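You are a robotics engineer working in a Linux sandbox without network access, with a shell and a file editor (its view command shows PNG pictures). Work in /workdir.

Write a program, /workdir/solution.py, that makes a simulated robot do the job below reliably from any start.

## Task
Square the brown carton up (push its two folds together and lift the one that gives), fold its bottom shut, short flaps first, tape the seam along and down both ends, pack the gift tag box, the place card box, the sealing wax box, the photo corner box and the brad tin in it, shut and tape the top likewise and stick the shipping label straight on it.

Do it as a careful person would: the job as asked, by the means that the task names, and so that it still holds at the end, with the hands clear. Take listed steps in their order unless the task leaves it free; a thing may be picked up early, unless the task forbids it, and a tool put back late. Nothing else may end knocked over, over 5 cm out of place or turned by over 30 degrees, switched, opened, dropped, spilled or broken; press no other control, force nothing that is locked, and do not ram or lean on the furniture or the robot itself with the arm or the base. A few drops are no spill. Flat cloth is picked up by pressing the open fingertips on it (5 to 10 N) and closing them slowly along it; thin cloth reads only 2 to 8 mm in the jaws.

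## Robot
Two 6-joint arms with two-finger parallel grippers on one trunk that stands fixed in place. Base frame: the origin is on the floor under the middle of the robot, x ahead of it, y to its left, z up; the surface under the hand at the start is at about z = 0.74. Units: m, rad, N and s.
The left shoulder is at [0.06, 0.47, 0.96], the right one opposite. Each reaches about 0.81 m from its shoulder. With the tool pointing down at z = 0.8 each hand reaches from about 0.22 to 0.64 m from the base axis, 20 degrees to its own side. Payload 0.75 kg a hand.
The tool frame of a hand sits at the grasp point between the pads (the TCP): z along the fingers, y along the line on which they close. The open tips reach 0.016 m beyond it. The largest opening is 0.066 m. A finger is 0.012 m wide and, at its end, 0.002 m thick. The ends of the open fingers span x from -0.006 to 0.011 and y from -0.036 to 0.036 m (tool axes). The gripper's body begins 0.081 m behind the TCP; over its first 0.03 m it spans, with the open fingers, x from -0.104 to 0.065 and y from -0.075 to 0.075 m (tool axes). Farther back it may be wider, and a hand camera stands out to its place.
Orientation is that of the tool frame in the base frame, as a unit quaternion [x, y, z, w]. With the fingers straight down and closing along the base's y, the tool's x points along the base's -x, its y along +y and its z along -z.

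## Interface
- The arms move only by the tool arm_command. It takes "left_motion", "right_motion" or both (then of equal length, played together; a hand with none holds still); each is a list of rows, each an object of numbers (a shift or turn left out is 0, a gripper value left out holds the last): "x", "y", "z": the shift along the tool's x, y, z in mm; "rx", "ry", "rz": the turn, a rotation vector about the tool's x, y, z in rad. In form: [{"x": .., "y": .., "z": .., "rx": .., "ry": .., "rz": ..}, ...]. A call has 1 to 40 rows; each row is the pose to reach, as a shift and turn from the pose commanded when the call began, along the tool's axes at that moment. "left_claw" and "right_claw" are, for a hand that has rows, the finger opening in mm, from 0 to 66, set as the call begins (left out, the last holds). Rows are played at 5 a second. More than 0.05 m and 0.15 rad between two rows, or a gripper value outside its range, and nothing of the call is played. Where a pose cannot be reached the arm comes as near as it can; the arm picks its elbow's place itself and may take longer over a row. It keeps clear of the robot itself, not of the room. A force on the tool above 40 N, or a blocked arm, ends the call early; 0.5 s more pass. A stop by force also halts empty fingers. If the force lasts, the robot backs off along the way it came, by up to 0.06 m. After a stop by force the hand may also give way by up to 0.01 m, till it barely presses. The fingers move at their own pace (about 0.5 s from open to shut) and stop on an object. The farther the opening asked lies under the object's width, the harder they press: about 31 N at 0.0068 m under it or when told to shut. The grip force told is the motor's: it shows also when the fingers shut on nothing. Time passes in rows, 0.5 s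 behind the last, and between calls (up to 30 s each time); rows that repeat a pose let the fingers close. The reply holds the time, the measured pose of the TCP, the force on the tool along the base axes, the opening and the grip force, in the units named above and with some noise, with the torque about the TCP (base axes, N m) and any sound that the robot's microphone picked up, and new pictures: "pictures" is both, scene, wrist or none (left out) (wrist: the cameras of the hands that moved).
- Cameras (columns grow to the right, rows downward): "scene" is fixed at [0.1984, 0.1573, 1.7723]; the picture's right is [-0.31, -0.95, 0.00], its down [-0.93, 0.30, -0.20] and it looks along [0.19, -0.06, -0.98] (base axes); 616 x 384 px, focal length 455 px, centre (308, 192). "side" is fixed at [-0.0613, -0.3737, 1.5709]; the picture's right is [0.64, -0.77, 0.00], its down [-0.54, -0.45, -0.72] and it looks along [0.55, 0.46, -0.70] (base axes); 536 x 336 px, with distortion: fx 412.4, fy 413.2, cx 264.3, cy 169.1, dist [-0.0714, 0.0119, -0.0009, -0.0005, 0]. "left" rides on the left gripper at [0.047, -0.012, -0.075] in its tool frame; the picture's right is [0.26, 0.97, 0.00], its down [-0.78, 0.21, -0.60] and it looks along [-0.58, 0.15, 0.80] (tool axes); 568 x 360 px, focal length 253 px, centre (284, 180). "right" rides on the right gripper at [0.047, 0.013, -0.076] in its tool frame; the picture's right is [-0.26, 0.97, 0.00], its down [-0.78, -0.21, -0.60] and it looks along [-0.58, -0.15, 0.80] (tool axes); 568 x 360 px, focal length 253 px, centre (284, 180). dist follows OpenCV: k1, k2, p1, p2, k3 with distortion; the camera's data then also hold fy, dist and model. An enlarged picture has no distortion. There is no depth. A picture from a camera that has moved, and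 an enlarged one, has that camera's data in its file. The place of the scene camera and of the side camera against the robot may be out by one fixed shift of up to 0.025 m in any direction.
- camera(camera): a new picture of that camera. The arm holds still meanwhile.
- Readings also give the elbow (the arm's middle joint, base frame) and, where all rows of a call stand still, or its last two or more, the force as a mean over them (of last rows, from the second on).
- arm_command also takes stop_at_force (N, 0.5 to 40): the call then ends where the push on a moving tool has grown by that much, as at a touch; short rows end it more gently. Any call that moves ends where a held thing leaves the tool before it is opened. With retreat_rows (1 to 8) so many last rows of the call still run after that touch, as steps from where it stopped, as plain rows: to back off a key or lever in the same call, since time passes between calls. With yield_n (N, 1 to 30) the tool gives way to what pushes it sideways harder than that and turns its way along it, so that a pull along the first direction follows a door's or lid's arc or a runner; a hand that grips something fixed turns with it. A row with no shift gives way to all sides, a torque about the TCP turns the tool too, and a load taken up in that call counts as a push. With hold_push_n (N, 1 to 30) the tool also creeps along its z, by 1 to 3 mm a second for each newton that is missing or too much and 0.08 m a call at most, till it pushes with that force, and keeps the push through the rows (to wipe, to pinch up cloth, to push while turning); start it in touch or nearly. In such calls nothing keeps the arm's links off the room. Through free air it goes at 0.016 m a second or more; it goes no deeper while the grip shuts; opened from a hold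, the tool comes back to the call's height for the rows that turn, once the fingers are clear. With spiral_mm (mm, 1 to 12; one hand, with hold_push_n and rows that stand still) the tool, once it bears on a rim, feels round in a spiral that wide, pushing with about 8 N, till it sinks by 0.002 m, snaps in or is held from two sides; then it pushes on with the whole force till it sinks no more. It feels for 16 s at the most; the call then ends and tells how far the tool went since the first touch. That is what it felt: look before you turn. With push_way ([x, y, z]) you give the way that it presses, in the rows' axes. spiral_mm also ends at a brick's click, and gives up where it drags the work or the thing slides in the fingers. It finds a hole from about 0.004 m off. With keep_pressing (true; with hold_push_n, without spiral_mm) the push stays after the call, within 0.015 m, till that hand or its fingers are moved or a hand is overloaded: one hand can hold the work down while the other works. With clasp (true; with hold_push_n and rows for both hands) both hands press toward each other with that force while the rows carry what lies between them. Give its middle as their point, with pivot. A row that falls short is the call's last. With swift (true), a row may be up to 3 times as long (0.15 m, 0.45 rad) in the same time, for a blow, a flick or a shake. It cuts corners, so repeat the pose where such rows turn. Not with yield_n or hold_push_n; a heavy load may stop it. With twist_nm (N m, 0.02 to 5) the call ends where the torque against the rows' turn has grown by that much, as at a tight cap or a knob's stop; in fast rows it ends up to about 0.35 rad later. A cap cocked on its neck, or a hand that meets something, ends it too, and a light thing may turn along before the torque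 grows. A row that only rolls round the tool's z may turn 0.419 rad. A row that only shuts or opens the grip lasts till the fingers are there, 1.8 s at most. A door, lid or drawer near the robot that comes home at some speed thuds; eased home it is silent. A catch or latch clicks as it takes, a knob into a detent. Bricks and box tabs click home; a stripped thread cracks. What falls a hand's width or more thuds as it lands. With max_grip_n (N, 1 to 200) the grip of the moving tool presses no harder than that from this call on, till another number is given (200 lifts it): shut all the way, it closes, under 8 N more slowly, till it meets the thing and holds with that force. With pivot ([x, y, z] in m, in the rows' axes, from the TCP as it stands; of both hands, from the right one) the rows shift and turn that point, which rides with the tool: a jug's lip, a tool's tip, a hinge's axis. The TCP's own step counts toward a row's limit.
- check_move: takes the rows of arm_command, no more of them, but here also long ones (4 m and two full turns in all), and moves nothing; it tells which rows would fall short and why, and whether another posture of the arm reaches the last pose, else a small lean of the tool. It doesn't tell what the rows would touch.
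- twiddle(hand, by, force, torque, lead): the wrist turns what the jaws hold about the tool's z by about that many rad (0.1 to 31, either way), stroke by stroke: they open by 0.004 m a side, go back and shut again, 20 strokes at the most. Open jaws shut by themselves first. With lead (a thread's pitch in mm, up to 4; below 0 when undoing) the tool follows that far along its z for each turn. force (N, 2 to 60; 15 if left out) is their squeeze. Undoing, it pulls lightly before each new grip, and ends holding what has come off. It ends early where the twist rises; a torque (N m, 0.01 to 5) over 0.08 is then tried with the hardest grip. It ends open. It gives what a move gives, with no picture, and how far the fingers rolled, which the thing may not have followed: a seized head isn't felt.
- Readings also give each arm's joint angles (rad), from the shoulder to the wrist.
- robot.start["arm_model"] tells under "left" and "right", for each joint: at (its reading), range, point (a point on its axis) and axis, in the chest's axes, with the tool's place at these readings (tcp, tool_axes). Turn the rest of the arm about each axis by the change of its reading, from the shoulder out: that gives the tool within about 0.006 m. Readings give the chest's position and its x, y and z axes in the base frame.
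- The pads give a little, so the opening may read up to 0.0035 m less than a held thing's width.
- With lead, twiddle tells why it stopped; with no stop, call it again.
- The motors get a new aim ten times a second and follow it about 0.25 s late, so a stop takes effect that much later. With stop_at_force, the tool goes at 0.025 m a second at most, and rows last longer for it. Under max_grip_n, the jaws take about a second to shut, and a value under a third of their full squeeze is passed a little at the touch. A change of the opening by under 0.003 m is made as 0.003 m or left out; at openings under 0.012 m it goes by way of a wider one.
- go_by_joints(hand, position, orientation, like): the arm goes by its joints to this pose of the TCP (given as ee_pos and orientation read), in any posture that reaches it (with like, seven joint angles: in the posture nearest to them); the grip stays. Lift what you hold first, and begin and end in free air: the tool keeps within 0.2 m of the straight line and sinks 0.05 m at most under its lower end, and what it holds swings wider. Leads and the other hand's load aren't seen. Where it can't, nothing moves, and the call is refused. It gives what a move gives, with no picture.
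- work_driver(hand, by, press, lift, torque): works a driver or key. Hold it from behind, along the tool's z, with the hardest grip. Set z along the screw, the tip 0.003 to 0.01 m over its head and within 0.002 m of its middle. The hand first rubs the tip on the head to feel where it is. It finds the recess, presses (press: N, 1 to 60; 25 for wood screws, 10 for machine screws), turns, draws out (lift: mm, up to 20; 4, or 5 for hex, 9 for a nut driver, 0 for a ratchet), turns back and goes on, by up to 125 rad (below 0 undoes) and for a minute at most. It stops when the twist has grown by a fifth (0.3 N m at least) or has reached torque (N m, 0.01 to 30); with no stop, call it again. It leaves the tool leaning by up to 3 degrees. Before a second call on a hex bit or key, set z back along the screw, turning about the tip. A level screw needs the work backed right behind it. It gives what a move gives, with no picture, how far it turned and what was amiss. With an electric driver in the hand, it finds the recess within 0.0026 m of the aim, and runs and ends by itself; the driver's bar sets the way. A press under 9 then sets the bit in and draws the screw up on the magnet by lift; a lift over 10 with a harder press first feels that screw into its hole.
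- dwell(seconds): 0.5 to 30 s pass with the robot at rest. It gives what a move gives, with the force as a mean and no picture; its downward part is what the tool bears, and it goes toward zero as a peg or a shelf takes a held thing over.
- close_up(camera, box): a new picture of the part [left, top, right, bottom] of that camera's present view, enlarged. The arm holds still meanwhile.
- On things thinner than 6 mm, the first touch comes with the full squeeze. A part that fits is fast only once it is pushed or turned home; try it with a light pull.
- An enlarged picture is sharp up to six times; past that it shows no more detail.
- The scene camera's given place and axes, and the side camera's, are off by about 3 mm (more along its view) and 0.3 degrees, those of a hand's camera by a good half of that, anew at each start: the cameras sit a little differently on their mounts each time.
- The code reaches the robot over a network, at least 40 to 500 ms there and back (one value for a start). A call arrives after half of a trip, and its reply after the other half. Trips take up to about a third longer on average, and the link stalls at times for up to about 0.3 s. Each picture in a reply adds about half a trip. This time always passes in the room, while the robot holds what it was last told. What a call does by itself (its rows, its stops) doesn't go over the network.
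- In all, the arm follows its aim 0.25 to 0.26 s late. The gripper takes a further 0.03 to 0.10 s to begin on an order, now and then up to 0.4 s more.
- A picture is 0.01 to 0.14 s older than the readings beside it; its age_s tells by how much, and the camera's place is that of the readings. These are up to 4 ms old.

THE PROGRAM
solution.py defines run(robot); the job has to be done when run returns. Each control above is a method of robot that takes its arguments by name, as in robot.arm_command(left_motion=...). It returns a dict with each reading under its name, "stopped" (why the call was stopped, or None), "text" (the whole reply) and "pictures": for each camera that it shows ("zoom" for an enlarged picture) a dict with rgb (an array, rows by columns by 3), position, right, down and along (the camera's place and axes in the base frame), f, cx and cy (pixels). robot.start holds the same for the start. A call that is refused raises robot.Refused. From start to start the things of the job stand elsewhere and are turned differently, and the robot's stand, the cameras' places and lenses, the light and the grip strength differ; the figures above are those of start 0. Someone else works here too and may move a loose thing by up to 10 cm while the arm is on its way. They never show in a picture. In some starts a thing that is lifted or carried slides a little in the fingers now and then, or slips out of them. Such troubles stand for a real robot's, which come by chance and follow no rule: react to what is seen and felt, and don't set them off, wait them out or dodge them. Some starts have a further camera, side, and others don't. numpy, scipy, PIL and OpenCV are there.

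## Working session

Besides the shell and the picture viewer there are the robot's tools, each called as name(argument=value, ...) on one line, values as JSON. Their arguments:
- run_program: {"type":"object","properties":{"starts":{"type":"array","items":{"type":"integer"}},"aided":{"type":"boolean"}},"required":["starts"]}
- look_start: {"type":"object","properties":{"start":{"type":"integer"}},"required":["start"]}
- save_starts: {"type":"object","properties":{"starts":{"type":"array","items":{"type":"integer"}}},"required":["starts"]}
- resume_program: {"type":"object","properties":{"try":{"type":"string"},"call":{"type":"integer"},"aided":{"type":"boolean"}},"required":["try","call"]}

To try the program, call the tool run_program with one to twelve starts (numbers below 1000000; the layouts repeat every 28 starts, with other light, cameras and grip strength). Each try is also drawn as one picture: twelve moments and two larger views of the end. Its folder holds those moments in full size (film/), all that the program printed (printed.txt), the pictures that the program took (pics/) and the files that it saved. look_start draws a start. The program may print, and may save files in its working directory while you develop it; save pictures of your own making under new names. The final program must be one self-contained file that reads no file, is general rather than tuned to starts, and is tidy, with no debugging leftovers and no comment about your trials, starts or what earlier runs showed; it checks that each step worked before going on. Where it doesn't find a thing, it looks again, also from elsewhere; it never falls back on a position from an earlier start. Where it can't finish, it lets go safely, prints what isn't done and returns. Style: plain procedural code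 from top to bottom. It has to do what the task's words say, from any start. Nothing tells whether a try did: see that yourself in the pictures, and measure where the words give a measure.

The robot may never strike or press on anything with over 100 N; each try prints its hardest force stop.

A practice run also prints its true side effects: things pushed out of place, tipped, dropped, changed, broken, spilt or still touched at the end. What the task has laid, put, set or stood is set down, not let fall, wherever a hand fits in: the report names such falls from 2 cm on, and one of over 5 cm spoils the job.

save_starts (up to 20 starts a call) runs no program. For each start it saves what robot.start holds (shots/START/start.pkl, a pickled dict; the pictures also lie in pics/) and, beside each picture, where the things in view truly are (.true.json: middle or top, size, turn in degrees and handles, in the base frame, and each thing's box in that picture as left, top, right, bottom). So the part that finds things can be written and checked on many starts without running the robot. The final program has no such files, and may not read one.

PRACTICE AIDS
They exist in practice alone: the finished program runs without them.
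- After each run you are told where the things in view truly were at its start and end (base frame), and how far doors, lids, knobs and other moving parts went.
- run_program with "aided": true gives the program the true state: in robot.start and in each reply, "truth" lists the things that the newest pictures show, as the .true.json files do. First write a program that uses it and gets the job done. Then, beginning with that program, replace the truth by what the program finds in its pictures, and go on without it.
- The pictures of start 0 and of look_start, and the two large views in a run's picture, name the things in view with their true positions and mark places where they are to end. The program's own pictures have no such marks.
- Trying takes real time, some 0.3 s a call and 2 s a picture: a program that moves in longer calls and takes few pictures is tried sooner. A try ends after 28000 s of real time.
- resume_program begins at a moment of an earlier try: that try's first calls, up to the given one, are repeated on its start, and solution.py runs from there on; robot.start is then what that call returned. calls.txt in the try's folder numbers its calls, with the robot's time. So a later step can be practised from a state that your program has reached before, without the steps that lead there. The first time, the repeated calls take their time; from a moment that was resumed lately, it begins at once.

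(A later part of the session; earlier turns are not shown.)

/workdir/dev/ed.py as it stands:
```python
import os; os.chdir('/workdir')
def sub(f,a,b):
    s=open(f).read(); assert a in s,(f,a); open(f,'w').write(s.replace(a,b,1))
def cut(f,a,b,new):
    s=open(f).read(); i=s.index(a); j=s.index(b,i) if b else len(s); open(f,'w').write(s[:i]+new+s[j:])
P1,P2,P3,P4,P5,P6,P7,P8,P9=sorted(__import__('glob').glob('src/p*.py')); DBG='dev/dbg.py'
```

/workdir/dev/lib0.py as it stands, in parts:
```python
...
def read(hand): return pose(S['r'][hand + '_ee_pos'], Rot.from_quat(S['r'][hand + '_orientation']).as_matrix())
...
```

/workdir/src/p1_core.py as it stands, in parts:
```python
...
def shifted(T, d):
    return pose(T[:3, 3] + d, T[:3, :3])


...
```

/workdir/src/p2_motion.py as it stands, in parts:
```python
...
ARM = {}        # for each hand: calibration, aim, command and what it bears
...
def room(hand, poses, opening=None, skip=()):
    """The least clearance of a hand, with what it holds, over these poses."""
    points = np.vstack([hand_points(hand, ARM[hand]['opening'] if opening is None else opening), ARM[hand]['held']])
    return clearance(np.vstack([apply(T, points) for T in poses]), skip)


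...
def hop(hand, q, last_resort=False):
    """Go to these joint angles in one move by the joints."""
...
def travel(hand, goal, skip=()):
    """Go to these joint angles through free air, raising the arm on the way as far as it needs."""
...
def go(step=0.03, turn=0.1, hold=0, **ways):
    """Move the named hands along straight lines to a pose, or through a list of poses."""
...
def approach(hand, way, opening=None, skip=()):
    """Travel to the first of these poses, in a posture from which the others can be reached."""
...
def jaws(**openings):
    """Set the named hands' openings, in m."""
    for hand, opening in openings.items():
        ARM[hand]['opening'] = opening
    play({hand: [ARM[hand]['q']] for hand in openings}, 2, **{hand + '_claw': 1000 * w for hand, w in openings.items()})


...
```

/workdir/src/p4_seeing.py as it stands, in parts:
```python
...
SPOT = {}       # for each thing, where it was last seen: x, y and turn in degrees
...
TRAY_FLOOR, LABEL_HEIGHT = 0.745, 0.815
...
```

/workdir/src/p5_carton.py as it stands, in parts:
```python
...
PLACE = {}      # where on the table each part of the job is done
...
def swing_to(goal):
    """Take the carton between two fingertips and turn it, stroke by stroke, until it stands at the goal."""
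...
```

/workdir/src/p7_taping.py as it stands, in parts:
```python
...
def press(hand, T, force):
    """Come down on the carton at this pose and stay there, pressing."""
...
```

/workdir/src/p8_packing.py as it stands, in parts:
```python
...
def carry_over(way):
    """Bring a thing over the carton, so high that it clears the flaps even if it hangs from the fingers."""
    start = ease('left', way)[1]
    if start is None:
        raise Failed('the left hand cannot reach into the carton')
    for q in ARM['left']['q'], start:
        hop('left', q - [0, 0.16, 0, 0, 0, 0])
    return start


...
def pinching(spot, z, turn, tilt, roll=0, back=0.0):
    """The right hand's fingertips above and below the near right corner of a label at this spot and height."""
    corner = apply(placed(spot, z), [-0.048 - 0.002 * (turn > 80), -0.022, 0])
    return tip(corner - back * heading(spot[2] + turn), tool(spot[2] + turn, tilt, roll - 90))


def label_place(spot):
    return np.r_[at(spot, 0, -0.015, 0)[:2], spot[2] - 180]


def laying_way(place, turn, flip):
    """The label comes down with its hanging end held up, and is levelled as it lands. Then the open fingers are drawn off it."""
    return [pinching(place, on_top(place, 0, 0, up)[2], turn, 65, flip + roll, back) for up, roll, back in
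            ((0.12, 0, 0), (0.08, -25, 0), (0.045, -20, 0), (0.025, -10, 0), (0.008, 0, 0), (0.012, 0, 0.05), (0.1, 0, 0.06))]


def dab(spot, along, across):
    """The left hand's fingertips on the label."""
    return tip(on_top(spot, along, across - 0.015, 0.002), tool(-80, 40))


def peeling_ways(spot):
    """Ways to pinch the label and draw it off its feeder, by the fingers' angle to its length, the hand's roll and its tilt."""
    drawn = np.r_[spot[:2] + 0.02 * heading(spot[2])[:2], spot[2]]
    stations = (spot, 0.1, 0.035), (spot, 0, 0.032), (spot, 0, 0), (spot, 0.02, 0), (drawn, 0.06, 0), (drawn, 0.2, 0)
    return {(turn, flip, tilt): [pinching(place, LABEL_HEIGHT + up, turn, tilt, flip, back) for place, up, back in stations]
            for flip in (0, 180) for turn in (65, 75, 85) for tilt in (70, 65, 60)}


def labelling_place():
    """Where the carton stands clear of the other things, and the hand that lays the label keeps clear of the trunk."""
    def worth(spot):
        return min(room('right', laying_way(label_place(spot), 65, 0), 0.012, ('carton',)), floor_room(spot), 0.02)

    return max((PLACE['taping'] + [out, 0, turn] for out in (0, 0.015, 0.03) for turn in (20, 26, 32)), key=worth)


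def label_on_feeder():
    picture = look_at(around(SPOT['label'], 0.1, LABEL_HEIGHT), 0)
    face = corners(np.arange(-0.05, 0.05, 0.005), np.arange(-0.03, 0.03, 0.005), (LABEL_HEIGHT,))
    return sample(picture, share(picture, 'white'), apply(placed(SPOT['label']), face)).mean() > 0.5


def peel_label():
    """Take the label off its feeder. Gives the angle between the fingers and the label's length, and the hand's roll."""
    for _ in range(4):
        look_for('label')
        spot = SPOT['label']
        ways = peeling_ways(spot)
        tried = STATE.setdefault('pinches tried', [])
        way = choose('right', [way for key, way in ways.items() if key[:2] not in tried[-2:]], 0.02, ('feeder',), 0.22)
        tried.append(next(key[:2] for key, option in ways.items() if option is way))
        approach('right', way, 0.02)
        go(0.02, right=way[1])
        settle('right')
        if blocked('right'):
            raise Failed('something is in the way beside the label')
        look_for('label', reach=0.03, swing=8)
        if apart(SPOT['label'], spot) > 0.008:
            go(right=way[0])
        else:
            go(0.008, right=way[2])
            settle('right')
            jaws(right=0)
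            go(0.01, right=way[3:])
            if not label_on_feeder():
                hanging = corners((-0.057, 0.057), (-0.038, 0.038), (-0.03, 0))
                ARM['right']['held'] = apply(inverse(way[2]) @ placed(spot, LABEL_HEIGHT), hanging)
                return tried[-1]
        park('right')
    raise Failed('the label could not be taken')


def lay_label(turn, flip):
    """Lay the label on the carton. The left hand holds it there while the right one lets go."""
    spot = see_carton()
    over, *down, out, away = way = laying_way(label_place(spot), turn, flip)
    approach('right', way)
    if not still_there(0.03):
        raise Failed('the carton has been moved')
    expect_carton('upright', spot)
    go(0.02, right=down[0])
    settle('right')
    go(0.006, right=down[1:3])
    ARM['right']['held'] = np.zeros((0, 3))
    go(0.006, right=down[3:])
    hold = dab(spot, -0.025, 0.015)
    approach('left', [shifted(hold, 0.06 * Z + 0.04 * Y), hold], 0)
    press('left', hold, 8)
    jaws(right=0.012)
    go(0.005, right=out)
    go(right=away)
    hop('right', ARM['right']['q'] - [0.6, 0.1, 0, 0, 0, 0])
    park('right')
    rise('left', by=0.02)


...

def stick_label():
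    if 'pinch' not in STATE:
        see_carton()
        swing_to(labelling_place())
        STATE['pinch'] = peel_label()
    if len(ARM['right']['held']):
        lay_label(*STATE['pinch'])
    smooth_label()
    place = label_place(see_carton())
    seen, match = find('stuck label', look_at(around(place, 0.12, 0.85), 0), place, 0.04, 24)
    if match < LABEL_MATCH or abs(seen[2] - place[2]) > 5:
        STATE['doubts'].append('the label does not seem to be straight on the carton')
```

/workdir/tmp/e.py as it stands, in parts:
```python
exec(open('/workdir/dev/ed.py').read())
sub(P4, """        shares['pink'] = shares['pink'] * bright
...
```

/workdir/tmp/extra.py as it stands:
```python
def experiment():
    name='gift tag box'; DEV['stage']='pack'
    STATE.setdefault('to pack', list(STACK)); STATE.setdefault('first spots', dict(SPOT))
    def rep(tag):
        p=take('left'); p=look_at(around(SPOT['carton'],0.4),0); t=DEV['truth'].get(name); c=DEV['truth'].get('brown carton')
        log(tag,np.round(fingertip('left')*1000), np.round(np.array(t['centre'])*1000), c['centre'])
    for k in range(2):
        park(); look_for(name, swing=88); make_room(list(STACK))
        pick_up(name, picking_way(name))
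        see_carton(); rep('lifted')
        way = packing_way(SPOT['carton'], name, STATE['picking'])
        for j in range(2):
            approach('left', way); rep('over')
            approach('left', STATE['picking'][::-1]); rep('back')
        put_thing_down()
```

```bash
cd /workdir && rm tmp/extra.py && python3 - <<'E'
exec(open('/workdir/dev/ed.py').read())
cut(P8,"def labelling_place():","def label_on_feeder():","")
sub(P8,"swing_to(labelling_place())","swing_to(np.r_[max(PLACE['taping'][0], 0.39), PLACE['taping'][1], 165])")
sub(P8,"""def stick_label():
""","""def stick_label():
    \"\"\"The carton is first turned so that the hand that lays the label keeps clear of the trunk.\"\"\"
""")
sub(P8,"""    go(0.006, right=down[1:3])
    ARM['right']['held'] = np.zeros((0, 3))
    go(0.006, right=down[3:])
    hold = dab(spot, -0.025, 0.015)
    approach('left', [shifted(hold, 0.06 * Z + 0.04 * Y), hold], 0)
    press('left', hold, 8)
    jaws(right=0.012)
""","""    ARM['right']['held'] = np.zeros((0, 3))
    try:
        go(0.006, right=down[1:])
        hold = dab(spot, -0.025, 0.015)
        approach('left', [shifted(hold, 0.06 * Z + 0.04 * Y), hold], 0)
        press('left', hold, 8)
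    finally:
        jaws(right=0.012)
""")
E
./mk 1; for s in 92 103 113 102 96; do ./mc 151_start$s | tr ' ' '\n' | grep "pack\|stick" | tr '\n' ' '; echo $s; done
```

```text
pack:384 92
pack:401 stick_label:833 103
pack:375 stick_label:734 113
pack:385 stick_label:744 102
pack:389 stick_label:737 96
```

resume_program(try="151_start92", call=384)

```text
start 92: the program ran to its end; ended at 790 s after 117 calls; force stops 0; side effects: none; picture: runs/155_start92/film.png
truly, at the start (base frame, m): brown carton middle [0.48, 0.19, 0.742], turned -90.0 degrees; gift tag box middle [0.57, 0.49, 0.759], turned -93.0 degrees; brown carton inside top [0.438, 0.19, 0.818], turned -90.0 degrees; place card box middle [0.57, 0.4, 0.76], turned -87.0 degrees; sealing wax box middle [0.435, 0.49, 0.757], turned -87.0 degrees; photo corner box middle [0.46, 0.4, 0.758], turned -93.0 degrees; brad tin middle [0.38, 0.4, 0.756], turned -90.0 degrees; shipping label middle [0.464, -0.325, 0.815], turned -90.0 degrees; brown carton back bottom flap middle [0.394, 0.04, 0.751], turned to 0.0 degrees (shut 90.0, open 0.0); brown carton back wall middle [0.48, 0.04, 0.751], turned to 178.0 degrees (shut 90.0, open 0.0); brown carton front bottom flap middle [0.394, 0.19, 0.742], turned to 0.0 degrees (shut 90.0, open 0.0); brown carton left bottom flap middle [0.398, 0.225, 0.748], turned to 0.0 degrees (shut 90.0, open 0.0); brown carton left wall middle [0.48, 0.225, 0.748], turned to 2.0 degrees (shut 90.0, open 0.0); brown carton back top flap middle [0.567, 0.04, 0.751], turned to 0.0 degrees (shut 90.0, open 0.0); blue tape gun middle [0.496, -0.165, 0.769], turned 0.0 degrees; order tray middle [0.485, 0.445, 0.745], turned -90.0 degrees
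truly, at the end (base frame, m): brown carton middle [0.322, 0.094, 0.79], turned 90.0 degrees; gift tag box middle [0.418, 0.09, 0.758], turned -90.0 degrees; brown carton inside top [0.399, 0.094, 0.748], turned 90.0 degrees; place card box middle [0.405, 0.09, 0.787], turned -90.0 degrees; sealing wax box middle [0.409, 0.139, 0.759], turned -90.0 degrees; photo corner box middle [0.376, 0.095, 0.815], turned -91.0 degrees; brad tin middle [0.433, 0.094, 0.813], turned -91.0 degrees; shipping label middle [0.464, -0.325, 0.815], turned -90.0 degrees; order tray middle [0.485, 0.445, 0.745], turned -90.0 degrees
truly, parts that move: brown carton back bottom flap turns from 90 (shut) to 0 (open) degrees: 0 at the start, -1.5 to 90.6 on the way, 90.2 at the end; brown carton back wall turns from 90 (shut) to 0 (open) degrees: 178 at the start, 54.9 to 178 on the way, 92.6 at the end; brown carton front bottom flap turns from 90 (shut) to 0 (open) degrees: 0 at the start, -1.5 to 90.5 on the way, 90.3 at the end; brown carton left bottom flap turns from 90 (shut) to 0 (open) degrees: 0 at the start, 0 to 161.9 on the way, 90 at the end; brown carton left wall turns from 90 (shut) to 0 (open) degrees: 2 at the start, 2 to 125.1 on the way, 87.4 at the end; brown carton back top flap turns from 90 (shut) to 0 (open) degrees: 0 at the start, 0 to 3.4 on the way, 1.2 at the end; brown carton front top flap turns from 90 (shut) to 0 (open) degrees: 0 at the start, -0.2 to 2.2 on the way, 1.3 at the end; brown carton left top flap turns from 90 (shut) to 0 (open) degrees: 0 at the start, 0 to 0 on the way, -0 at the end
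DONE []
```

resume_program(try="151_start113", call=734)

```text
start 113: the program ran to its end; ended at 1446 s after 92 calls; force stops 0; side effects: none; picture: runs/156_start113/film.png
truly, at the start (base frame, m): brown carton middle [0.418, 0.033, 0.742], turned -77.0 degrees; gift tag box middle [0.518, 0.333, 0.759], turned -92.0 degrees; brown carton inside top [0.377, 0.023, 0.818], turned -77.0 degrees; place card box middle [0.52, 0.243, 0.76], turned -86.0 degrees; sealing wax box middle [0.383, 0.33, 0.757], turned -86.0 degrees; photo corner box middle [0.41, 0.241, 0.758], turned -92.0 degrees; brad tin middle [0.33, 0.239, 0.756], turned -89.0 degrees; shipping label middle [0.352, -0.47, 0.815], turned -78.0 degrees; brown carton back bottom flap middle [0.368, -0.133, 0.751], turned to 0.0 degrees (shut 90.0, open 0.0); brown carton back wall middle [0.452, -0.113, 0.751], turned to 178.0 degrees (shut 90.0, open 0.0); brown carton front bottom flap middle [0.334, 0.013, 0.742], turned to 0.0 degrees (shut 90.0, open 0.0); brown carton left bottom flap middle [0.33, 0.048, 0.748], turned to 0.0 degrees (shut 90.0, open 0.0); brown carton left wall middle [0.41, 0.067, 0.748], turned to 2.0 degrees (shut 90.0, open 0.0); brown carton back top flap middle [0.536, -0.094, 0.751], turned to 0.0 degrees (shut 90.0, open 0.0); blue tape gun middle [0.472, -0.293, 0.769], turned 1.0 degrees; brown carton front top flap middle [0.502, 0.052, 0.742], turned to 0.0 degrees (shut 90.0, open 0.0)
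truly, at the end (base frame, m): brown carton middle [0.38, 0.083, 0.79], turned -20.0 degrees; gift tag box middle [0.328, -0.001, 0.76], turned 163.0 degrees; brown carton inside top [0.353, 0.011, 0.748], turned -20.0 degrees; place card box middle [0.352, 0.004, 0.787], turned 162.0 degrees; sealing wax box middle [0.378, -0.011, 0.758], turned 162.0 degrees; photo corner box middle [0.363, 0.03, 0.815], turned 162.0 degrees; brad tin middle [0.348, -0.021, 0.813], turned 165.0 degrees; shipping label middle [0.346, -0.002, 0.84], turned -110.0 degrees; label feeder middle [0.377, -0.465, 0.777], turned -78.0 degrees; checked napkin middle [0.609, -0.634, 0.76], its own corners [[0.537, -0.585, 0.741], [0.578, -0.693, 0.741], [0.577, -0.67, 0.778], [0.665, -0.513, 0.743]], 22% lying open
truly, parts that move: brown carton back bottom flap turns from 90 (shut) to 0 (open) degrees: 0 at the start, -1.5 to 90.5 on the way, 90 at the end; brown carton back wall turns from 90 (shut) to 0 (open) degrees: 178 at the start, 55 to 178 on the way, 92.6 at the end; brown carton front bottom flap turns from 90 (shut) to 0 (open) degrees: 0 at the start, -1.5 to 90.4 on the way, 90 at the end; brown carton left bottom flap turns from 90 (shut) to 0 (open) degrees: 0 at the start, 0 to 164.7 on the way, 89.7 at the end; brown carton left wall turns from 90 (shut) to 0 (open) degrees: 2 at the start, 2 to 125 on the way, 87.4 at the end; brown carton back top flap turns from 90 (shut) to 0 (open) degrees: 0 at the start, -1.8 to 90.4 on the way, 90.3 at the end; brown carton front top flap turns from 90 (shut) to 0 (open) degrees: 0 at the start, -0.8 to 90.4 on the way, 90.4 at the end; brown carton left top flap turns from 90 (shut) to 0 (open) degrees: 0 at the start, 0 to 165.6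 on the way, 94.6 at the end
DONE []
```

```bash
cd /workdir && cut -c1-150 runs/155_start92/log.txt | grep -v " scene "; cut -c1-150 runs/156_start113/log.txt
```

```text
 629 resumed /workdir/runs/151_start92/marks/00628.7_pack.pkl 628.7
 629 MARK pack call 385 real 288
 633 gift tag box left 2 [576 490] -1.5 m0.73
 641 carton 3 upright [421 114] 89.5 [93 -2  0  4  3] m0.85 d [-1 -1] 
 644 carton 4 upright [421 114] 89.5 [93 -2  0  4  3] m0.62 d [0 1] 
 663 sealing wax box left 7 [439 491] 2.8 m0.67
 668 STOP arm_command stopped in row 6 (left hand): the held thing left the tool; the commanded p l [468 491 859] F[2 0 0] r [ 265 -699 1011] F[ 2 -2 
 675 carton 8 upright [402 100] 89.5 [93 -1  0  3  1] m0.72 d [-20 -14] 
 675 fits seali [9] l up 628/0.37 down 0/0.00 side 0/0.00  end 0/0.00
 682 fits seali [11, 10] l up 3438/0.54 down -1724/-0.32 side -1418/-0.41  end -1580/-0.47
 682 FOUND sealing wax box label up [ 455  492 -357]
 688 sealing wax box left 12 [454 492] -357.8 m0.67
 694 carton 13 upright [402  99] 89.5 [93 -1  0  4  4] m0.71 d [ 0 -1] 
 698 carton 14 upright [403 100] 90.0 [93  0  0  5  3] m0.51 d [1 1] 
 714 place card box left 17 [575 400] 3.0 m0.33
 722 carton 18 upright [404  98] 89.5 [93  0  0  2  3] m0.67 d [ 1 -2] 
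 725 carton 19 upright [402  97] 89.2 [93 -2  0  4  3] m0.46 d [-2 -1] 
 742 photo corner box left 22 [464 401] -3.0 m0.62
 751 carton 23 upright [401  97] 89.2 [93 -2  0  7  3] m0.61 d [ 0 -1] 
 754 carton 24 upright [403  99] 89.8 [95  0  0  2 -2] m0.39 d [2 2] 
 769 brad tin left 27 [389 405] -33.0 m0.52
 776 carton 29 upright [402  97] 89.2 [93 -1  0  3  4] m0.57 d [-1 -2] 
 779 carton 30 upright [402  98] 89.5 [93 -1  1  5  1] m0.48 d [0 1] 
 790 carton 31 upright [403  98] 89.5 [93  0  1  2  2] m0.59 d [2 0] 
 790 MARK fold_shut2 call 502 real 374
 790 DONE []
1307 resumed /workdir/runs/151_start113/marks/01307.7_stick_label.pkl 1307.3
1307 MARK stick_label call 736 real 624
1307 carton 0 upright [367  -6] 140.3 [92 90 90 90 90] m0.96 d [0 0] 
1316 carton 1 upright [367  -6] 139.8 [92 90 90 90 90] m0.97 d [0 0] 
1326 carton 2 upright [364   1] 159.5 [92 90 90 90 90] m0.93 d [-5  2] 
1334 label scene 3 [ 353 -471] 10.8 m0.85
1334 label scene 4 [ 353 -471] 11.2 m0.79
1342 label scene 5 [ 352 -471] 11.2 m0.76
1342 label scene 6 [ 352 -471] 11.2 m0.79
1350 carton 8 upright [363   0] 159.0 [92 90 90 90 90] m0.93 d [0 0] 
1356 REFUSED go_by_joints right it found no way there; nothing moved [ 0.23 -0.2   2.09 -0.84  1.06  1.77] [ 1.16 -0.17  0.    2.17 -2.5   0.32  1.09]
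1361 carton 9 upright [363   0] 159.0 [92 90 90 90 90] m0.54 d [0 0] 
1366 hover 10 (75, 0)
1445 carton 11 upright [356   9] 159.0 [92 90 90 90 90] m0.54 d [-7  8] 
1445 stuck label scene 12 [346  -4] -20.0 m0.86
1445 MARK tidy_gun call 827 real 701
1445 DONE []
```

```bash
cd /workdir && python3 - <<'E'
exec(open('/workdir/dev/ed.py').read())
sub(P8,"""    for q in ARM['left']['q'], start:
        hop('left', q - [0, 0.16, 0, 0, 0, 0])
""","""    for q in ARM['left']['q'], start:
        travel('left', q - [0, 0.16, 0, 0, 0, 0])
""")
sub(P8,"""    return {(turn, flip, tilt): [pinching(place, LABEL_HEIGHT + up, turn, tilt, flip, back) for place, up, back in stations]
            for flip in (0, 180) for turn in (65, 75, 85) for tilt in (70, 65, 60)}""",
"""    turns = [turn for turn in (65, 75) if room('right', laying_way(label_place(SPOT['carton']), turn, 0), 0.012, ('carton',)) > 0.012]
    return {(turn, flip, tilt): [pinching(place, LABEL_HEIGHT + up, turn, tilt, flip, back) for place, up, back in stations]
            for flip in (0, 180) for turn in turns + [85] for tilt in (70, 65, 60)}""")
sub(P8,"if key[:2] not in tried[-2:]]","if key[:2] not in tried[-1:]]")
E
./mk
```

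```text
(no output)
```

run_program(starts=[106,107,108,109,110,111,112,115,116,117,118,119])

```text
start 106: the program ran to its end; ended at 1406 s after 911 calls; force stops 0; side effects: none; picture: runs/157_start106/film.png
truly, at the start (base frame, m): brown carton middle [0.429, 0.092, 0.742], turned -93.0 degrees; gift tag box middle [0.52, 0.39, 0.759], turned -93.0 degrees; brown carton inside top [0.387, 0.094, 0.819], turned -93.0 degrees; place card box middle [0.52, 0.3, 0.76], turned -87.0 degrees; sealing wax box middle [0.385, 0.39, 0.757], turned -87.0 degrees; photo corner box middle [0.41, 0.3, 0.758], turned -93.0 degrees; brad tin middle [0.33, 0.3, 0.756], turned -90.0 degrees; shipping label middle [0.399, -0.458, 0.815], turned -75.0 degrees; brown carton back bottom flap middle [0.334, -0.053, 0.751], turned to 0.1 degrees (shut 90.0, open 0.0); brown carton back wall middle [0.421, -0.058, 0.751], turned to 178.0 degrees (shut 90.0, open 0.0); brown carton front bottom flap middle [0.343, 0.097, 0.742], turned to -0.1 degrees (shut 90.0, open 0.0); brown carton left bottom flap middle [0.349, 0.131, 0.748], turned to 0.1 degrees (shut 90.0, open 0.0); brown carton back top flap middle [0.507, -0.063, 0.751], turned to 0.1 degrees (shut 90.0, open 0.0); brown carton left wall middle [0.431, 0.127, 0.748], turned to 2.0 degrees (shut 90.0, open 0.0); order tray middle [0.435, 0.345, 0.745], turned -90.0 degrees; brown carton front top flap middle [0.515, 0.087, 0.742], turned to -0.1 degrees (shut 90.0, open 0.0)
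truly, at the end (base frame, m): brown carton middle [0.392, 0.117, 0.79], turned -21.0 degrees; gift tag box middle [0.34, 0.035, 0.76], turned 158.0 degrees; brown carton inside top [0.364, 0.045, 0.748], turned -21.0 degrees; place card box middle [0.364, 0.038, 0.787], turned 161.0 degrees; sealing wax box middle [0.389, 0.021, 0.758], turned 161.0 degrees; photo corner box middle [0.378, 0.064, 0.815], turned 159.0 degrees; brad tin middle [0.362, 0.011, 0.813], turned 158.0 degrees; shipping label middle [0.36, 0.028, 0.84], turned -111.0 degrees; label feeder middle [0.425, -0.451, 0.777], turned -75.0 degrees
truly, parts that move: brown carton back bottom flap turns from 90 (shut) to 0 (open) degrees: 0.1 at the start, -1.5 to 90.6 on the way, 90 at the end; brown carton back wall turns from 90 (shut) to 0 (open) degrees: 178 at the start, 57.7 to 178 on the way, 92.6 at the end; brown carton front bottom flap turns from 90 (shut) to 0 (open) degrees: -0.1 at the start, -1.4 to 90.4 on the way, 90 at the end; brown carton left bottom flap turns from 90 (shut) to 0 (open) degrees: 0.1 at the start, 0.1 to 160.8 on the way, 89.7 at the end; brown carton back top flap turns from 90 (shut) to 0 (open) degrees: 0.1 at the start, -1.8 to 90.5 on the way, 90.5 at the end; brown carton left wall turns from 90 (shut) to 0 (open) degrees: 2 at the start, 2 to 122.3 on the way, 87.4 at the end; brown carton front top flap turns from 90 (shut) to 0 (open) degrees: -0.1 at the start, -0.4 to 90.6 on the way, 90.5 at the end; brown carton left top flap turns from 90 (shut) to 0 (open) degrees: 0.1 at the start, 0 to 167.1 on the way, 98.8 at the end
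FAILED lay_strip3 lay_strip Failed the tape gun has left the hand ['lay_strip:2168', 'run_tape:2098', 'check_grip:1836', 'see_grip:2616', 'see_grip:1829']
DONE []

start 107: the program ran to its end; ended at 1642 s after 904 calls; force stops 1, the hardest at 40 N; side effects: none; picture: runs/157_start107/film.png
truly, at the start (base frame, m): brown carton middle [0.406, 0.085, 0.742], turned -82.0 degrees; gift tag box middle [0.52, 0.39, 0.759], turned -93.0 degrees; brown carton inside top [0.364, 0.079, 0.818], turned -82.0 degrees; place card box middle [0.52, 0.3, 0.76], turned -87.0 degrees; sealing wax box middle [0.385, 0.39, 0.757], turned -87.0 degrees; photo corner box middle [0.41, 0.3, 0.758], turned -93.0 degrees; brad tin middle [0.33, 0.3, 0.756], turned -90.0 degrees; shipping label middle [0.357, -0.417, 0.815], turned -86.0 degrees; order tray middle [0.435, 0.345, 0.745], turned -90.0 degrees; brown carton back bottom flap middle [0.342, -0.076, 0.751], turned to 0.0 degrees (shut 90.0, open 0.0); brown carton front bottom flap middle [0.32, 0.073, 0.742], turned to 0.0 degrees (shut 90.0, open 0.0); brown carton left bottom flap middle [0.319, 0.108, 0.748], turned to 0.0 degrees (shut 90.0, open 0.0); brown carton left wall middle [0.401, 0.12, 0.748], turned to 2.0 degrees (shut 90.0, open 0.0); brown carton left top flap middle [0.482, 0.132, 0.748], turned to 0.0 degrees (shut 90.0, open 0.0); brown carton back wall middle [0.428, -0.063, 0.751], turned to 178.0 degrees (shut 90.0, open 0.0); brown carton front top flap middle [0.491, 0.098, 0.742], turned to 0.0 degrees (shut 90.0, open 0.0)
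truly, at the end (base frame, m): brown carton middle [0.394, 0.06, 0.79], turned -21.0 degrees; gift tag box middle [0.342, -0.02, 0.76], turned 161.0 degrees; brown carton inside top [0.367, -0.012, 0.748], turned -21.0 degrees; place card box middle [0.366, -0.019, 0.787], turned 162.0 degrees; sealing wax box middle [0.391, -0.035, 0.758], turned 161.0 degrees; photo corner box middle [0.376, 0.003, 0.815], turned 161.0 degrees; brad tin middle [0.361, -0.049, 0.813], turned 161.0 degrees; shipping label middle [0.363, -0.029, 0.84], turned -111.0 degrees; label feeder middle [0.383, -0.415, 0.777], turned -86.0 degrees
truly, parts that move: brown carton back bottom flap turns from 90 (shut) to 0 (open) degrees: 0 at the start, -1.5 to 90.6 on the way, 90 at the end; brown carton front bottom flap turns from 90 (shut) to 0 (open) degrees: 0 at the start, -1.3 to 90.5 on the way, 90 at the end; brown carton left bottom flap turns from 90 (shut) to 0 (open) degrees: 0 at the start, 0 to 160 on the way, 89.7 at the end; brown carton left wall turns from 90 (shut) to 0 (open) degrees: 2 at the start, 2 to 125.7 on the way, 87.4 at the end; brown carton left top flap turns from 90 (shut) to 0 (open) degrees: 0 at the start, 0 to 162.6 on the way, 97.5 at the end; brown carton back wall turns from 90 (shut) to 0 (open) degrees: 178 at the start, 54.3 to 178 on the way, 92.6 at the end; brown carton front top flap turns from 90 (shut) to 0 (open) degrees: 0 at the start, -0.5 to 90.5 on the way, 90.5 at the end; brown carton back top flap turns from 90 (shut) to 0 (open) degrees: 0 at the start, -1.8 to 90.4 on the way, 90.4 at the end
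FAILED lay_strip lay_strip Failed the tape gun has left the hand ['lay_strip:2167', 'pick_gun:1925', 'check_grip:1836', 'see_grip:2616', 'see_grip:1829']
FAILED lay_strip3 lay_strip Failed stopped in row 1 (right hand): the force on the tool passed its limit at 40 N (t ['lay_strip:2167', 'pick_gun:1910', 'jaws:554', 'play:2600', 'play:403', 'carry_on:416']
DONE []

start 108: the program ran to its end; ended at 1342 s after 851 calls; force stops 0; side effects: none; picture: runs/157_start108/film.png
truly, at the start (base frame, m): brown carton middle [0.464, 0.114, 0.742], turned -91.0 degrees; gift tag box middle [0.565, 0.387, 0.759], turned -93.0 degrees; brown carton inside top [0.422, 0.115, 0.818], turned -91.0 degrees; place card box middle [0.564, 0.297, 0.76], turned -87.0 degrees; sealing wax box middle [0.43, 0.388, 0.757], turned -87.0 degrees; photo corner box middle [0.454, 0.298, 0.758], turned -93.0 degrees; brad tin middle [0.374, 0.298, 0.756], turned -90.0 degrees; shipping label middle [0.437, -0.438, 0.815], turned -72.0 degrees; brown carton back bottom flap middle [0.375, -0.035, 0.751], turned to 0.0 degrees (shut 90.0, open 0.0); order tray middle [0.48, 0.343, 0.745], turned -90.0 degrees; brown carton front bottom flap middle [0.378, 0.115, 0.742], turned to 0.0 degrees (shut 90.0, open 0.0); brown carton left bottom flap middle [0.382, 0.15, 0.748], turned to 0.0 degrees (shut 90.0, open 0.0); brown carton back wall middle [0.462, -0.036, 0.751], turned to 178.0 degrees (shut 90.0, open 0.0); brown carton left wall middle [0.465, 0.149, 0.748], turned to 2.0 degrees (shut 90.0, open 0.0); brown carton left top flap middle [0.547, 0.148, 0.748], turned to 0.0 degrees (shut 90.0, open 0.0); brown carton back top flap middle [0.548, -0.037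, 0.751], turned to 0.0 degrees (shut 90.0, open 0.0)
truly, at the end (base frame, m): gift tag box middle [0.371, 0.082, 0.759], turned 161.0 degrees; brown carton inside top [0.375, 0.063, 0.748], turned -20.0 degrees; place card box middle [0.377, 0.056, 0.787], turned 161.0 degrees; sealing wax box middle [0.408, 0.04, 0.759], turned 158.0 degrees; photo corner box middle [0.388, 0.083, 0.815], turned 162.0 degrees; brad tin middle [0.369, 0.027, 0.813], turned 161.0 degrees; shipping label middle [0.369, 0.049, 0.84], turned -110.0 degrees; label feeder middle [0.462, -0.43, 0.777], turned -72.0 degrees
truly, parts that move: brown carton back bottom flap turns from 90 (shut) to 0 (open) degrees: 0 at the start, -1.5 to 90.6 on the way, 90 at the end; brown carton front bottom flap turns from 90 (shut) to 0 (open) degrees: 0 at the start, -1.4 to 90.4 on the way, 90 at the end; brown carton left bottom flap turns from 90 (shut) to 0 (open) degrees: 0 at the start, 0 to 160.1 on the way, 89.7 at the end; brown carton back wall turns from 90 (shut) to 0 (open) degrees: 178 at the start, 56.1 to 178 on the way, 92.6 at the end; brown carton left wall turns from 90 (shut) to 0 (open) degrees: 2 at the start, 2 to 123.9 on the way, 87.4 at the end; brown carton left top flap turns from 90 (shut) to 0 (open) degrees: 0 at the start, 0 to 161.7 on the way, 93.3 at the end; brown carton back top flap turns from 90 (shut) to 0 (open) degrees: 0 at the start, -2.3 to 90.4 on the way, 90.4 at the end; brown carton front top flap turns from 90 (shut) to 0 (open) degrees: 0 at the start, -1.3 to 90.4 on the way, 90.4 at the end
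DONE []

start 109: the program ran to its end; ended at 805 s after 493 calls; force stops 0; side effects: none; picture: runs/157_start109/film.png
truly, at the start (base frame, m): brown carton middle [0.458, -0.023, 0.742], turned -81.0 degrees; gift tag box middle [0.57, 0.29, 0.759], turned -93.0 degrees; brown carton inside top [0.417, -0.029, 0.818], turned -81.0 degrees; place card box middle [0.57, 0.2, 0.76], turned -87.0 degrees; sealing wax box middle [0.435, 0.29, 0.757], turned -87.0 degrees; photo corner box middle [0.46, 0.2, 0.758], turned -93.0 degrees; brad tin middle [0.38, 0.2, 0.756], turned -90.0 degrees; shipping label middle [0.525, -0.532, 0.815], turned -116.0 degrees; brown carton back bottom flap middle [0.397, -0.185, 0.751], turned to 0.0 degrees (shut 90.0, open 0.0); brown carton front bottom flap middle [0.373, -0.037, 0.742], turned to 0.0 degrees (shut 90.0, open 0.0); brown carton left bottom flap middle [0.371, -0.001, 0.748], turned to 0.0 degrees (shut 90.0, open 0.0); brown carton back wall middle [0.482, -0.171, 0.751], turned to 178.0 degrees (shut 90.0, open 0.0); brown carton left wall middle [0.453, 0.012, 0.748], turned to 2.0 degrees (shut 90.0, open 0.0); order tray middle [0.485, 0.245, 0.745], turned -90.0 degrees; brown carton back top flap middle [0.567, -0.157, 0.751], turned to 0.0 degrees (shut 90.0, open 0.0); brown carton left top flap middle [0.534, 0.025, 0.748], turned to 0.0 degrees (shut 90.0, open 0.0)
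truly, at the end (base frame, m): brown carton middle [0.458, -0.023, 0.742], turned -81.0 degrees; gift tag box middle [0.57, 0.29, 0.759], turned -93.0 degrees; brown carton inside top [0.417, -0.029, 0.818], turned -81.0 degrees; place card box middle [0.57, 0.2, 0.76], turned -87.0 degrees; sealing wax box middle [0.435, 0.29, 0.757], turned -87.0 degrees; photo corner box middle [0.46, 0.2, 0.758], turned -93.0 degrees; brad tin middle [0.38, 0.2, 0.756], turned -90.0 degrees; shipping label middle [0.525, -0.532, 0.815], turned -116.0 degrees; label feeder middle [0.548, -0.544, 0.777], turned -116.0 degrees
truly, parts that move: brown carton back bottom flap turns from 90 (shut) to 0 (open) degrees: 0 at the start, 0 to 0 on the way, 0 at the end; brown carton front bottom flap turns from 90 (shut) to 0 (open) degrees: 0 at the start, 0 to 0 on the way, 0 at the end; brown carton left bottom flap turns from 90 (shut) to 0 (open) degrees: 0 at the start, 0 to 0 on the way, 0 at the end; brown carton back wall turns from 90 (shut) to 0 (open) degrees: 178 at the start, 178 to 178 on the way, 178 at the end; brown carton left wall turns from 90 (shut) to 0 (open) degrees: 2 at the start, 2 to 2 on the way, 2 at the end; brown carton back top flap turns from 90 (shut) to 0 (open) degrees: 0 at the start, 0 to 0 on the way, 0 at the end; brown carton left top flap turns from 90 (shut) to 0 (open) degrees: 0 at the start, 0 to 0 on the way, 0 at the end; brown carton front top flap turns from 90 (shut) to 0 (open) degrees: 0 at the start, 0 to 0 on the way, 0 at the end
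FAILED calibrate calibrate Failed the right arm could not be calibrated ['calibrate:836']
FAILED calibrate calibrate Failed the right arm could not be calibrated ['calibrate:836']
FAILED calibrate calibrate Failed the right arm could not be calibrated ['calibrate:836']
FAILED calibrate calibrate Failed the right arm could not be calibrated ['calibrate:836']
FAILED calibrate calibrate Failed the right arm could not be calibrated ['calibrate:836']
FAILED calibrate calibrate Failed the right arm could not be calibrated ['calibrate:836']

start 110: the program ran to its end; ended at 1424 s after 853 calls; force stops 0; side effects: none; picture: runs/157_start110/film.png
truly, at the start (base frame, m): brown carton middle [0.402, 0.135, 0.742], turned -71.0 degrees; gift tag box middle [0.529, 0.433, 0.759], turned -94.0 degrees; brown carton inside top [0.362, 0.122, 0.818], turned -71.0 degrees; place card box middle [0.527, 0.343, 0.76], turned -88.0 degrees; sealing wax box middle [0.394, 0.436, 0.757], turned -88.0 degrees; photo corner box middle [0.417, 0.346, 0.758], turned -94.0 degrees; brad tin middle [0.337, 0.347, 0.756], turned -91.0 degrees; shipping label middle [0.483, -0.405, 0.815], turned -55.0 degrees; brown carton back bottom flap middle [0.368, -0.035, 0.751], turned to 0.0 degrees (shut 90.0, open 0.0); brown carton back wall middle [0.45, -0.007, 0.751], turned to 178.0 degrees (shut 90.0, open 0.0); order tray middle [0.443, 0.39, 0.745], turned -91.0 degrees; brown carton front bottom flap middle [0.32, 0.108, 0.742], turned to 0.0 degrees (shut 90.0, open 0.0); brown carton left bottom flap middle [0.313, 0.142, 0.748], turned to 0.0 degrees (shut 90.0, open 0.0); brown carton left wall middle [0.391, 0.168, 0.748], turned to 2.0 degrees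 (shut 90.0, open 0.0); brown carton back top flap middle [0.532, 0.021, 0.751], turned to 0.0 degrees (shut 90.0, open 0.0); blue tape gun middle [0.414, -0.199, 0.769], turned -12.0 degrees
truly, at the end (base frame, m): brown carton middle [0.371, 0.138, 0.79], turned -19.0 degrees; brown carton inside top [0.346, 0.066, 0.748], turned -19.0 degrees; place card box middle [0.352, 0.059, 0.787], turned 162.0 degrees; photo corner box middle [0.362, 0.086, 0.815], turned 162.0 degrees; brad tin middle [0.345, 0.031, 0.813], turned 161.0 degrees; shipping label middle [0.344, 0.046, 0.84], turned -110.0 degrees
truly, parts that move: brown carton back bottom flap turns from 90 (shut) to 0 (open) degrees: 0 at the start, -1.5 to 90.5 on the way, 90 at the end; brown carton back wall turns from 90 (shut) to 0 (open) degrees: 178 at the start, 56.1 to 178 on the way, 92.6 at the end; brown carton front bottom flap turns from 90 (shut) to 0 (open) degrees: 0 at the start, -1.4 to 90.4 on the way, 90 at the end; brown carton left bottom flap turns from 90 (shut) to 0 (open) degrees: 0 at the start, 0 to 160 on the way, 89.7 at the end; brown carton left wall turns from 90 (shut) to 0 (open) degrees: 2 at the start, 2 to 123.9 on the way, 87.4 at the end; brown carton back top flap turns from 90 (shut) to 0 (open) degrees: 0 at the start, 0 to 90.4 on the way, 90.3 at the end; brown carton front top flap turns from 90 (shut) to 0 (open) degrees: 0 at the start, -1 to 90.5 on the way, 90.4 at the end; brown carton left top flap turns from 90 (shut) to 0 (open) degrees: 0 at the start, 0 to 162.1 on the way, 94.4 at the end
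DONE []

start 111: the program ran to its end; ended at 1149 s after 668 calls; force stops 2, the hardest at 40 N; side effects: none; picture: runs/157_start111/film.png
truly, at the start (base frame, m): brown carton middle [0.476, 0.025, 0.742], turned -91.0 degrees; gift tag box middle [0.568, 0.329, 0.759], turned -96.0 degrees; brown carton inside top [0.434, 0.026, 0.818], turned -91.0 degrees; place card box middle [0.564, 0.24, 0.76], turned -90.0 degrees; sealing wax box middle [0.434, 0.336, 0.757], turned -90.0 degrees; photo corner box middle [0.455, 0.245, 0.758], turned -96.0 degrees; brad tin middle [0.375, 0.248, 0.756], turned -93.0 degrees; shipping label middle [0.493, -0.509, 0.815], turned -73.0 degrees; order tray middle [0.482, 0.288, 0.745], turned -93.0 degrees; brown carton left bottom flap middle [0.394, 0.062, 0.748], turned to 0.0 degrees (shut 90.0, open 0.0); brown carton back bottom flap middle [0.386, -0.123, 0.751], turned to 0.0 degrees (shut 90.0, open 0.0); brown carton left wall middle [0.477, 0.06, 0.748], turned to 2.0 degrees (shut 90.0, open 0.0); brown carton front bottom flap middle [0.39, 0.027, 0.742], turned to 0.0 degrees (shut 90.0, open 0.0); brown carton back wall middle [0.473, -0.125, 0.751], turned to 178.0 degrees (shut 90.0, open 0.0); brown carton left top flap middle [0.559, 0.058, 0.748], turned to 0.0 degrees (shut 90.0, open 0.0); brown carton front top flap middle [0.562, 0.023, 0.742], turned to 0.0 degrees (shut 90.0, open 0.0)
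truly, at the end (base frame, m): brown carton middle [0.559, 0.262, 0.801], turned 172.0 degrees; gift tag box middle [0.619, 0.315, 0.772], turned -2.0 degrees; brown carton inside top [0.57, 0.338, 0.759], turned 172.0 degrees; place card box middle [0.553, 0.358, 0.794], turned -17.0 degrees; sealing wax box middle [0.592, 0.399, 0.777], turned 173.0 degrees; photo corner box middle [0.535, 0.28, 0.787], turned -8.0 degrees; brad tin middle [0.549, 0.316, 0.8], turned -14.0 degrees; shipping label middle [0.493, -0.509, 0.815], turned -73.0 degrees; label feeder middle [0.518, -0.501, 0.777], turned -73.0 degrees; brown carton back top flap middle [0.577, 0.415, 0.887], turned to -0.5 degrees (shut 90.0, open 0.0)
truly, parts that move: brown carton left bottom flap turns from 90 (shut) to 0 (open) degrees: 0 at the start, 0 to 159.6 on the way, 89.7 at the end; brown carton back bottom flap turns from 90 (shut) to 0 (open) degrees: 0 at the start, -1.5 to 90.5 on the way, 89.9 at the end; brown carton left wall turns from 90 (shut) to 0 (open) degrees: 2 at the start, 2 to 124.7 on the way, 89.1 at the end; brown carton front bottom flap turns from 90 (shut) to 0 (open) degrees: 0 at the start, -1.3 to 90.4 on the way, 90 at the end; brown carton back wall turns from 90 (shut) to 0 (open) degrees: 178 at the start, 55.3 to 178 on the way, 90.9 at the end; brown carton left top flap turns from 90 (shut) to 0 (open) degrees: 0 at the start, 0 to 127.3 on the way, 74.8 at the end; brown carton front top flap turns from 90 (shut) to 0 (open) degrees: 0 at the start, -1.1 to 6.2 on the way, 0.7 at the end; brown carton back top flap turns from 90 (shut) to 0 (open) degrees: 0 at the start, -5.9 to 4 on the way, -0.5 at the end
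FAILED fold_shut2 fold_shut Failed stopped in row 14 (right hand): the force on the tool passed its limit at 40 N ( ['fold_shut:1649', 'fold_long_flaps:1634', 'go:445', 'play:2600', 'play:403', 'carry_on:416']
FAILED fold_shut2 fold_shut Failed stopped in row 13 (right hand): the force on the tool passed its limit at 40 N ( ['fold_shut:1649', 'fold_long_flaps:1634', 'go:445', 'play:2600', 'play:403', 'carry_on:416']
FAILED fold_shut2 fold_shut Failed the carton is not to be seen ['fold_shut:1644', 'drag_to:1585', 'still_there:1228', 'see_carton:1194']
FAILED fold_shut2 fold_shut Failed the carton is not to be seen ['fold_shut:1644', 'drag_to:1585', 'still_there:1228', 'see_carton:1194']
FAILED fold_shut2 fold_shut Failed the carton is not to be seen ['fold_shut:1644', 'drag_to:1585', 'still_there:1228', 'see_carton:1194']
FAILED fold_shut2 fold_shut Failed the carton is not to be seen ['fold_shut:1644', 'drag_to:1585', 'still_there:1228', 'see_carton:1194']

start 112: the program ran to its end; ended at 1524 s after 922 calls; force stops 0; side effects: none; picture: runs/157_start112/film.png
truly, at the start (base frame, m): gift tag box middle [0.537, 0.411, 0.759], turned -97.0 degrees; brown carton inside top [0.349, 0.089, 0.818], turned -76.0 degrees; place card box middle [0.531, 0.322, 0.76], turned -91.0 degrees; sealing wax box middle [0.402, 0.42, 0.757], turned -91.0 degrees; photo corner box middle [0.421, 0.329, 0.758], turned -97.0 degrees; brad tin middle [0.341, 0.334, 0.756], turned -94.0 degrees; shipping label middle [0.472, -0.36, 0.815], turned -111.0 degrees; brown carton back bottom flap middle [0.344, -0.067, 0.751], turned to 0.0 degrees (shut 90.0, open 0.0); brown carton back wall middle [0.427, -0.045, 0.751], turned to 178.0 degrees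 (shut 90.0, open 0.0); brown carton front bottom flap middle [0.306, 0.078, 0.742], turned to 0.0 degrees (shut 90.0, open 0.0); brown carton back top flap middle [0.511, -0.024, 0.751], turned to 0.0 degrees (shut 90.0, open 0.0); brown carton left bottom flap middle [0.301, 0.113, 0.748], turned to 0.0 degrees (shut 90.0, open 0.0); brown carton left wall middle [0.381, 0.134, 0.748], turned to 2.0 degrees (shut 90.0, open 0.0); blue tape gun middle [0.456, -0.21, 0.769], turned -1.0 degrees; order tray middle [0.449, 0.372, 0.745], turned -94.0 degrees; brown carton front top flap middle [0.474, 0.121, 0.742], turned to 0.0 degrees (shut 90.0, open 0.0)
truly, at the end (base frame, m): gift tag box middle [0.336, 0.062, 0.761], turned 161.0 degrees; brown carton inside top [0.367, 0.065, 0.748], turned -22.0 degrees; place card box middle [0.369, 0.059, 0.786], turned 160.0 degrees; sealing wax box middle [0.382, 0.05, 0.755], turned 160.0 degrees; photo corner box middle [0.379, 0.084, 0.814], turned 160.0 degrees; brad tin middle [0.364, 0.032, 0.811], turned 157.0 degrees; shipping label middle [0.365, 0.048, 0.84], turned -111.0 degrees
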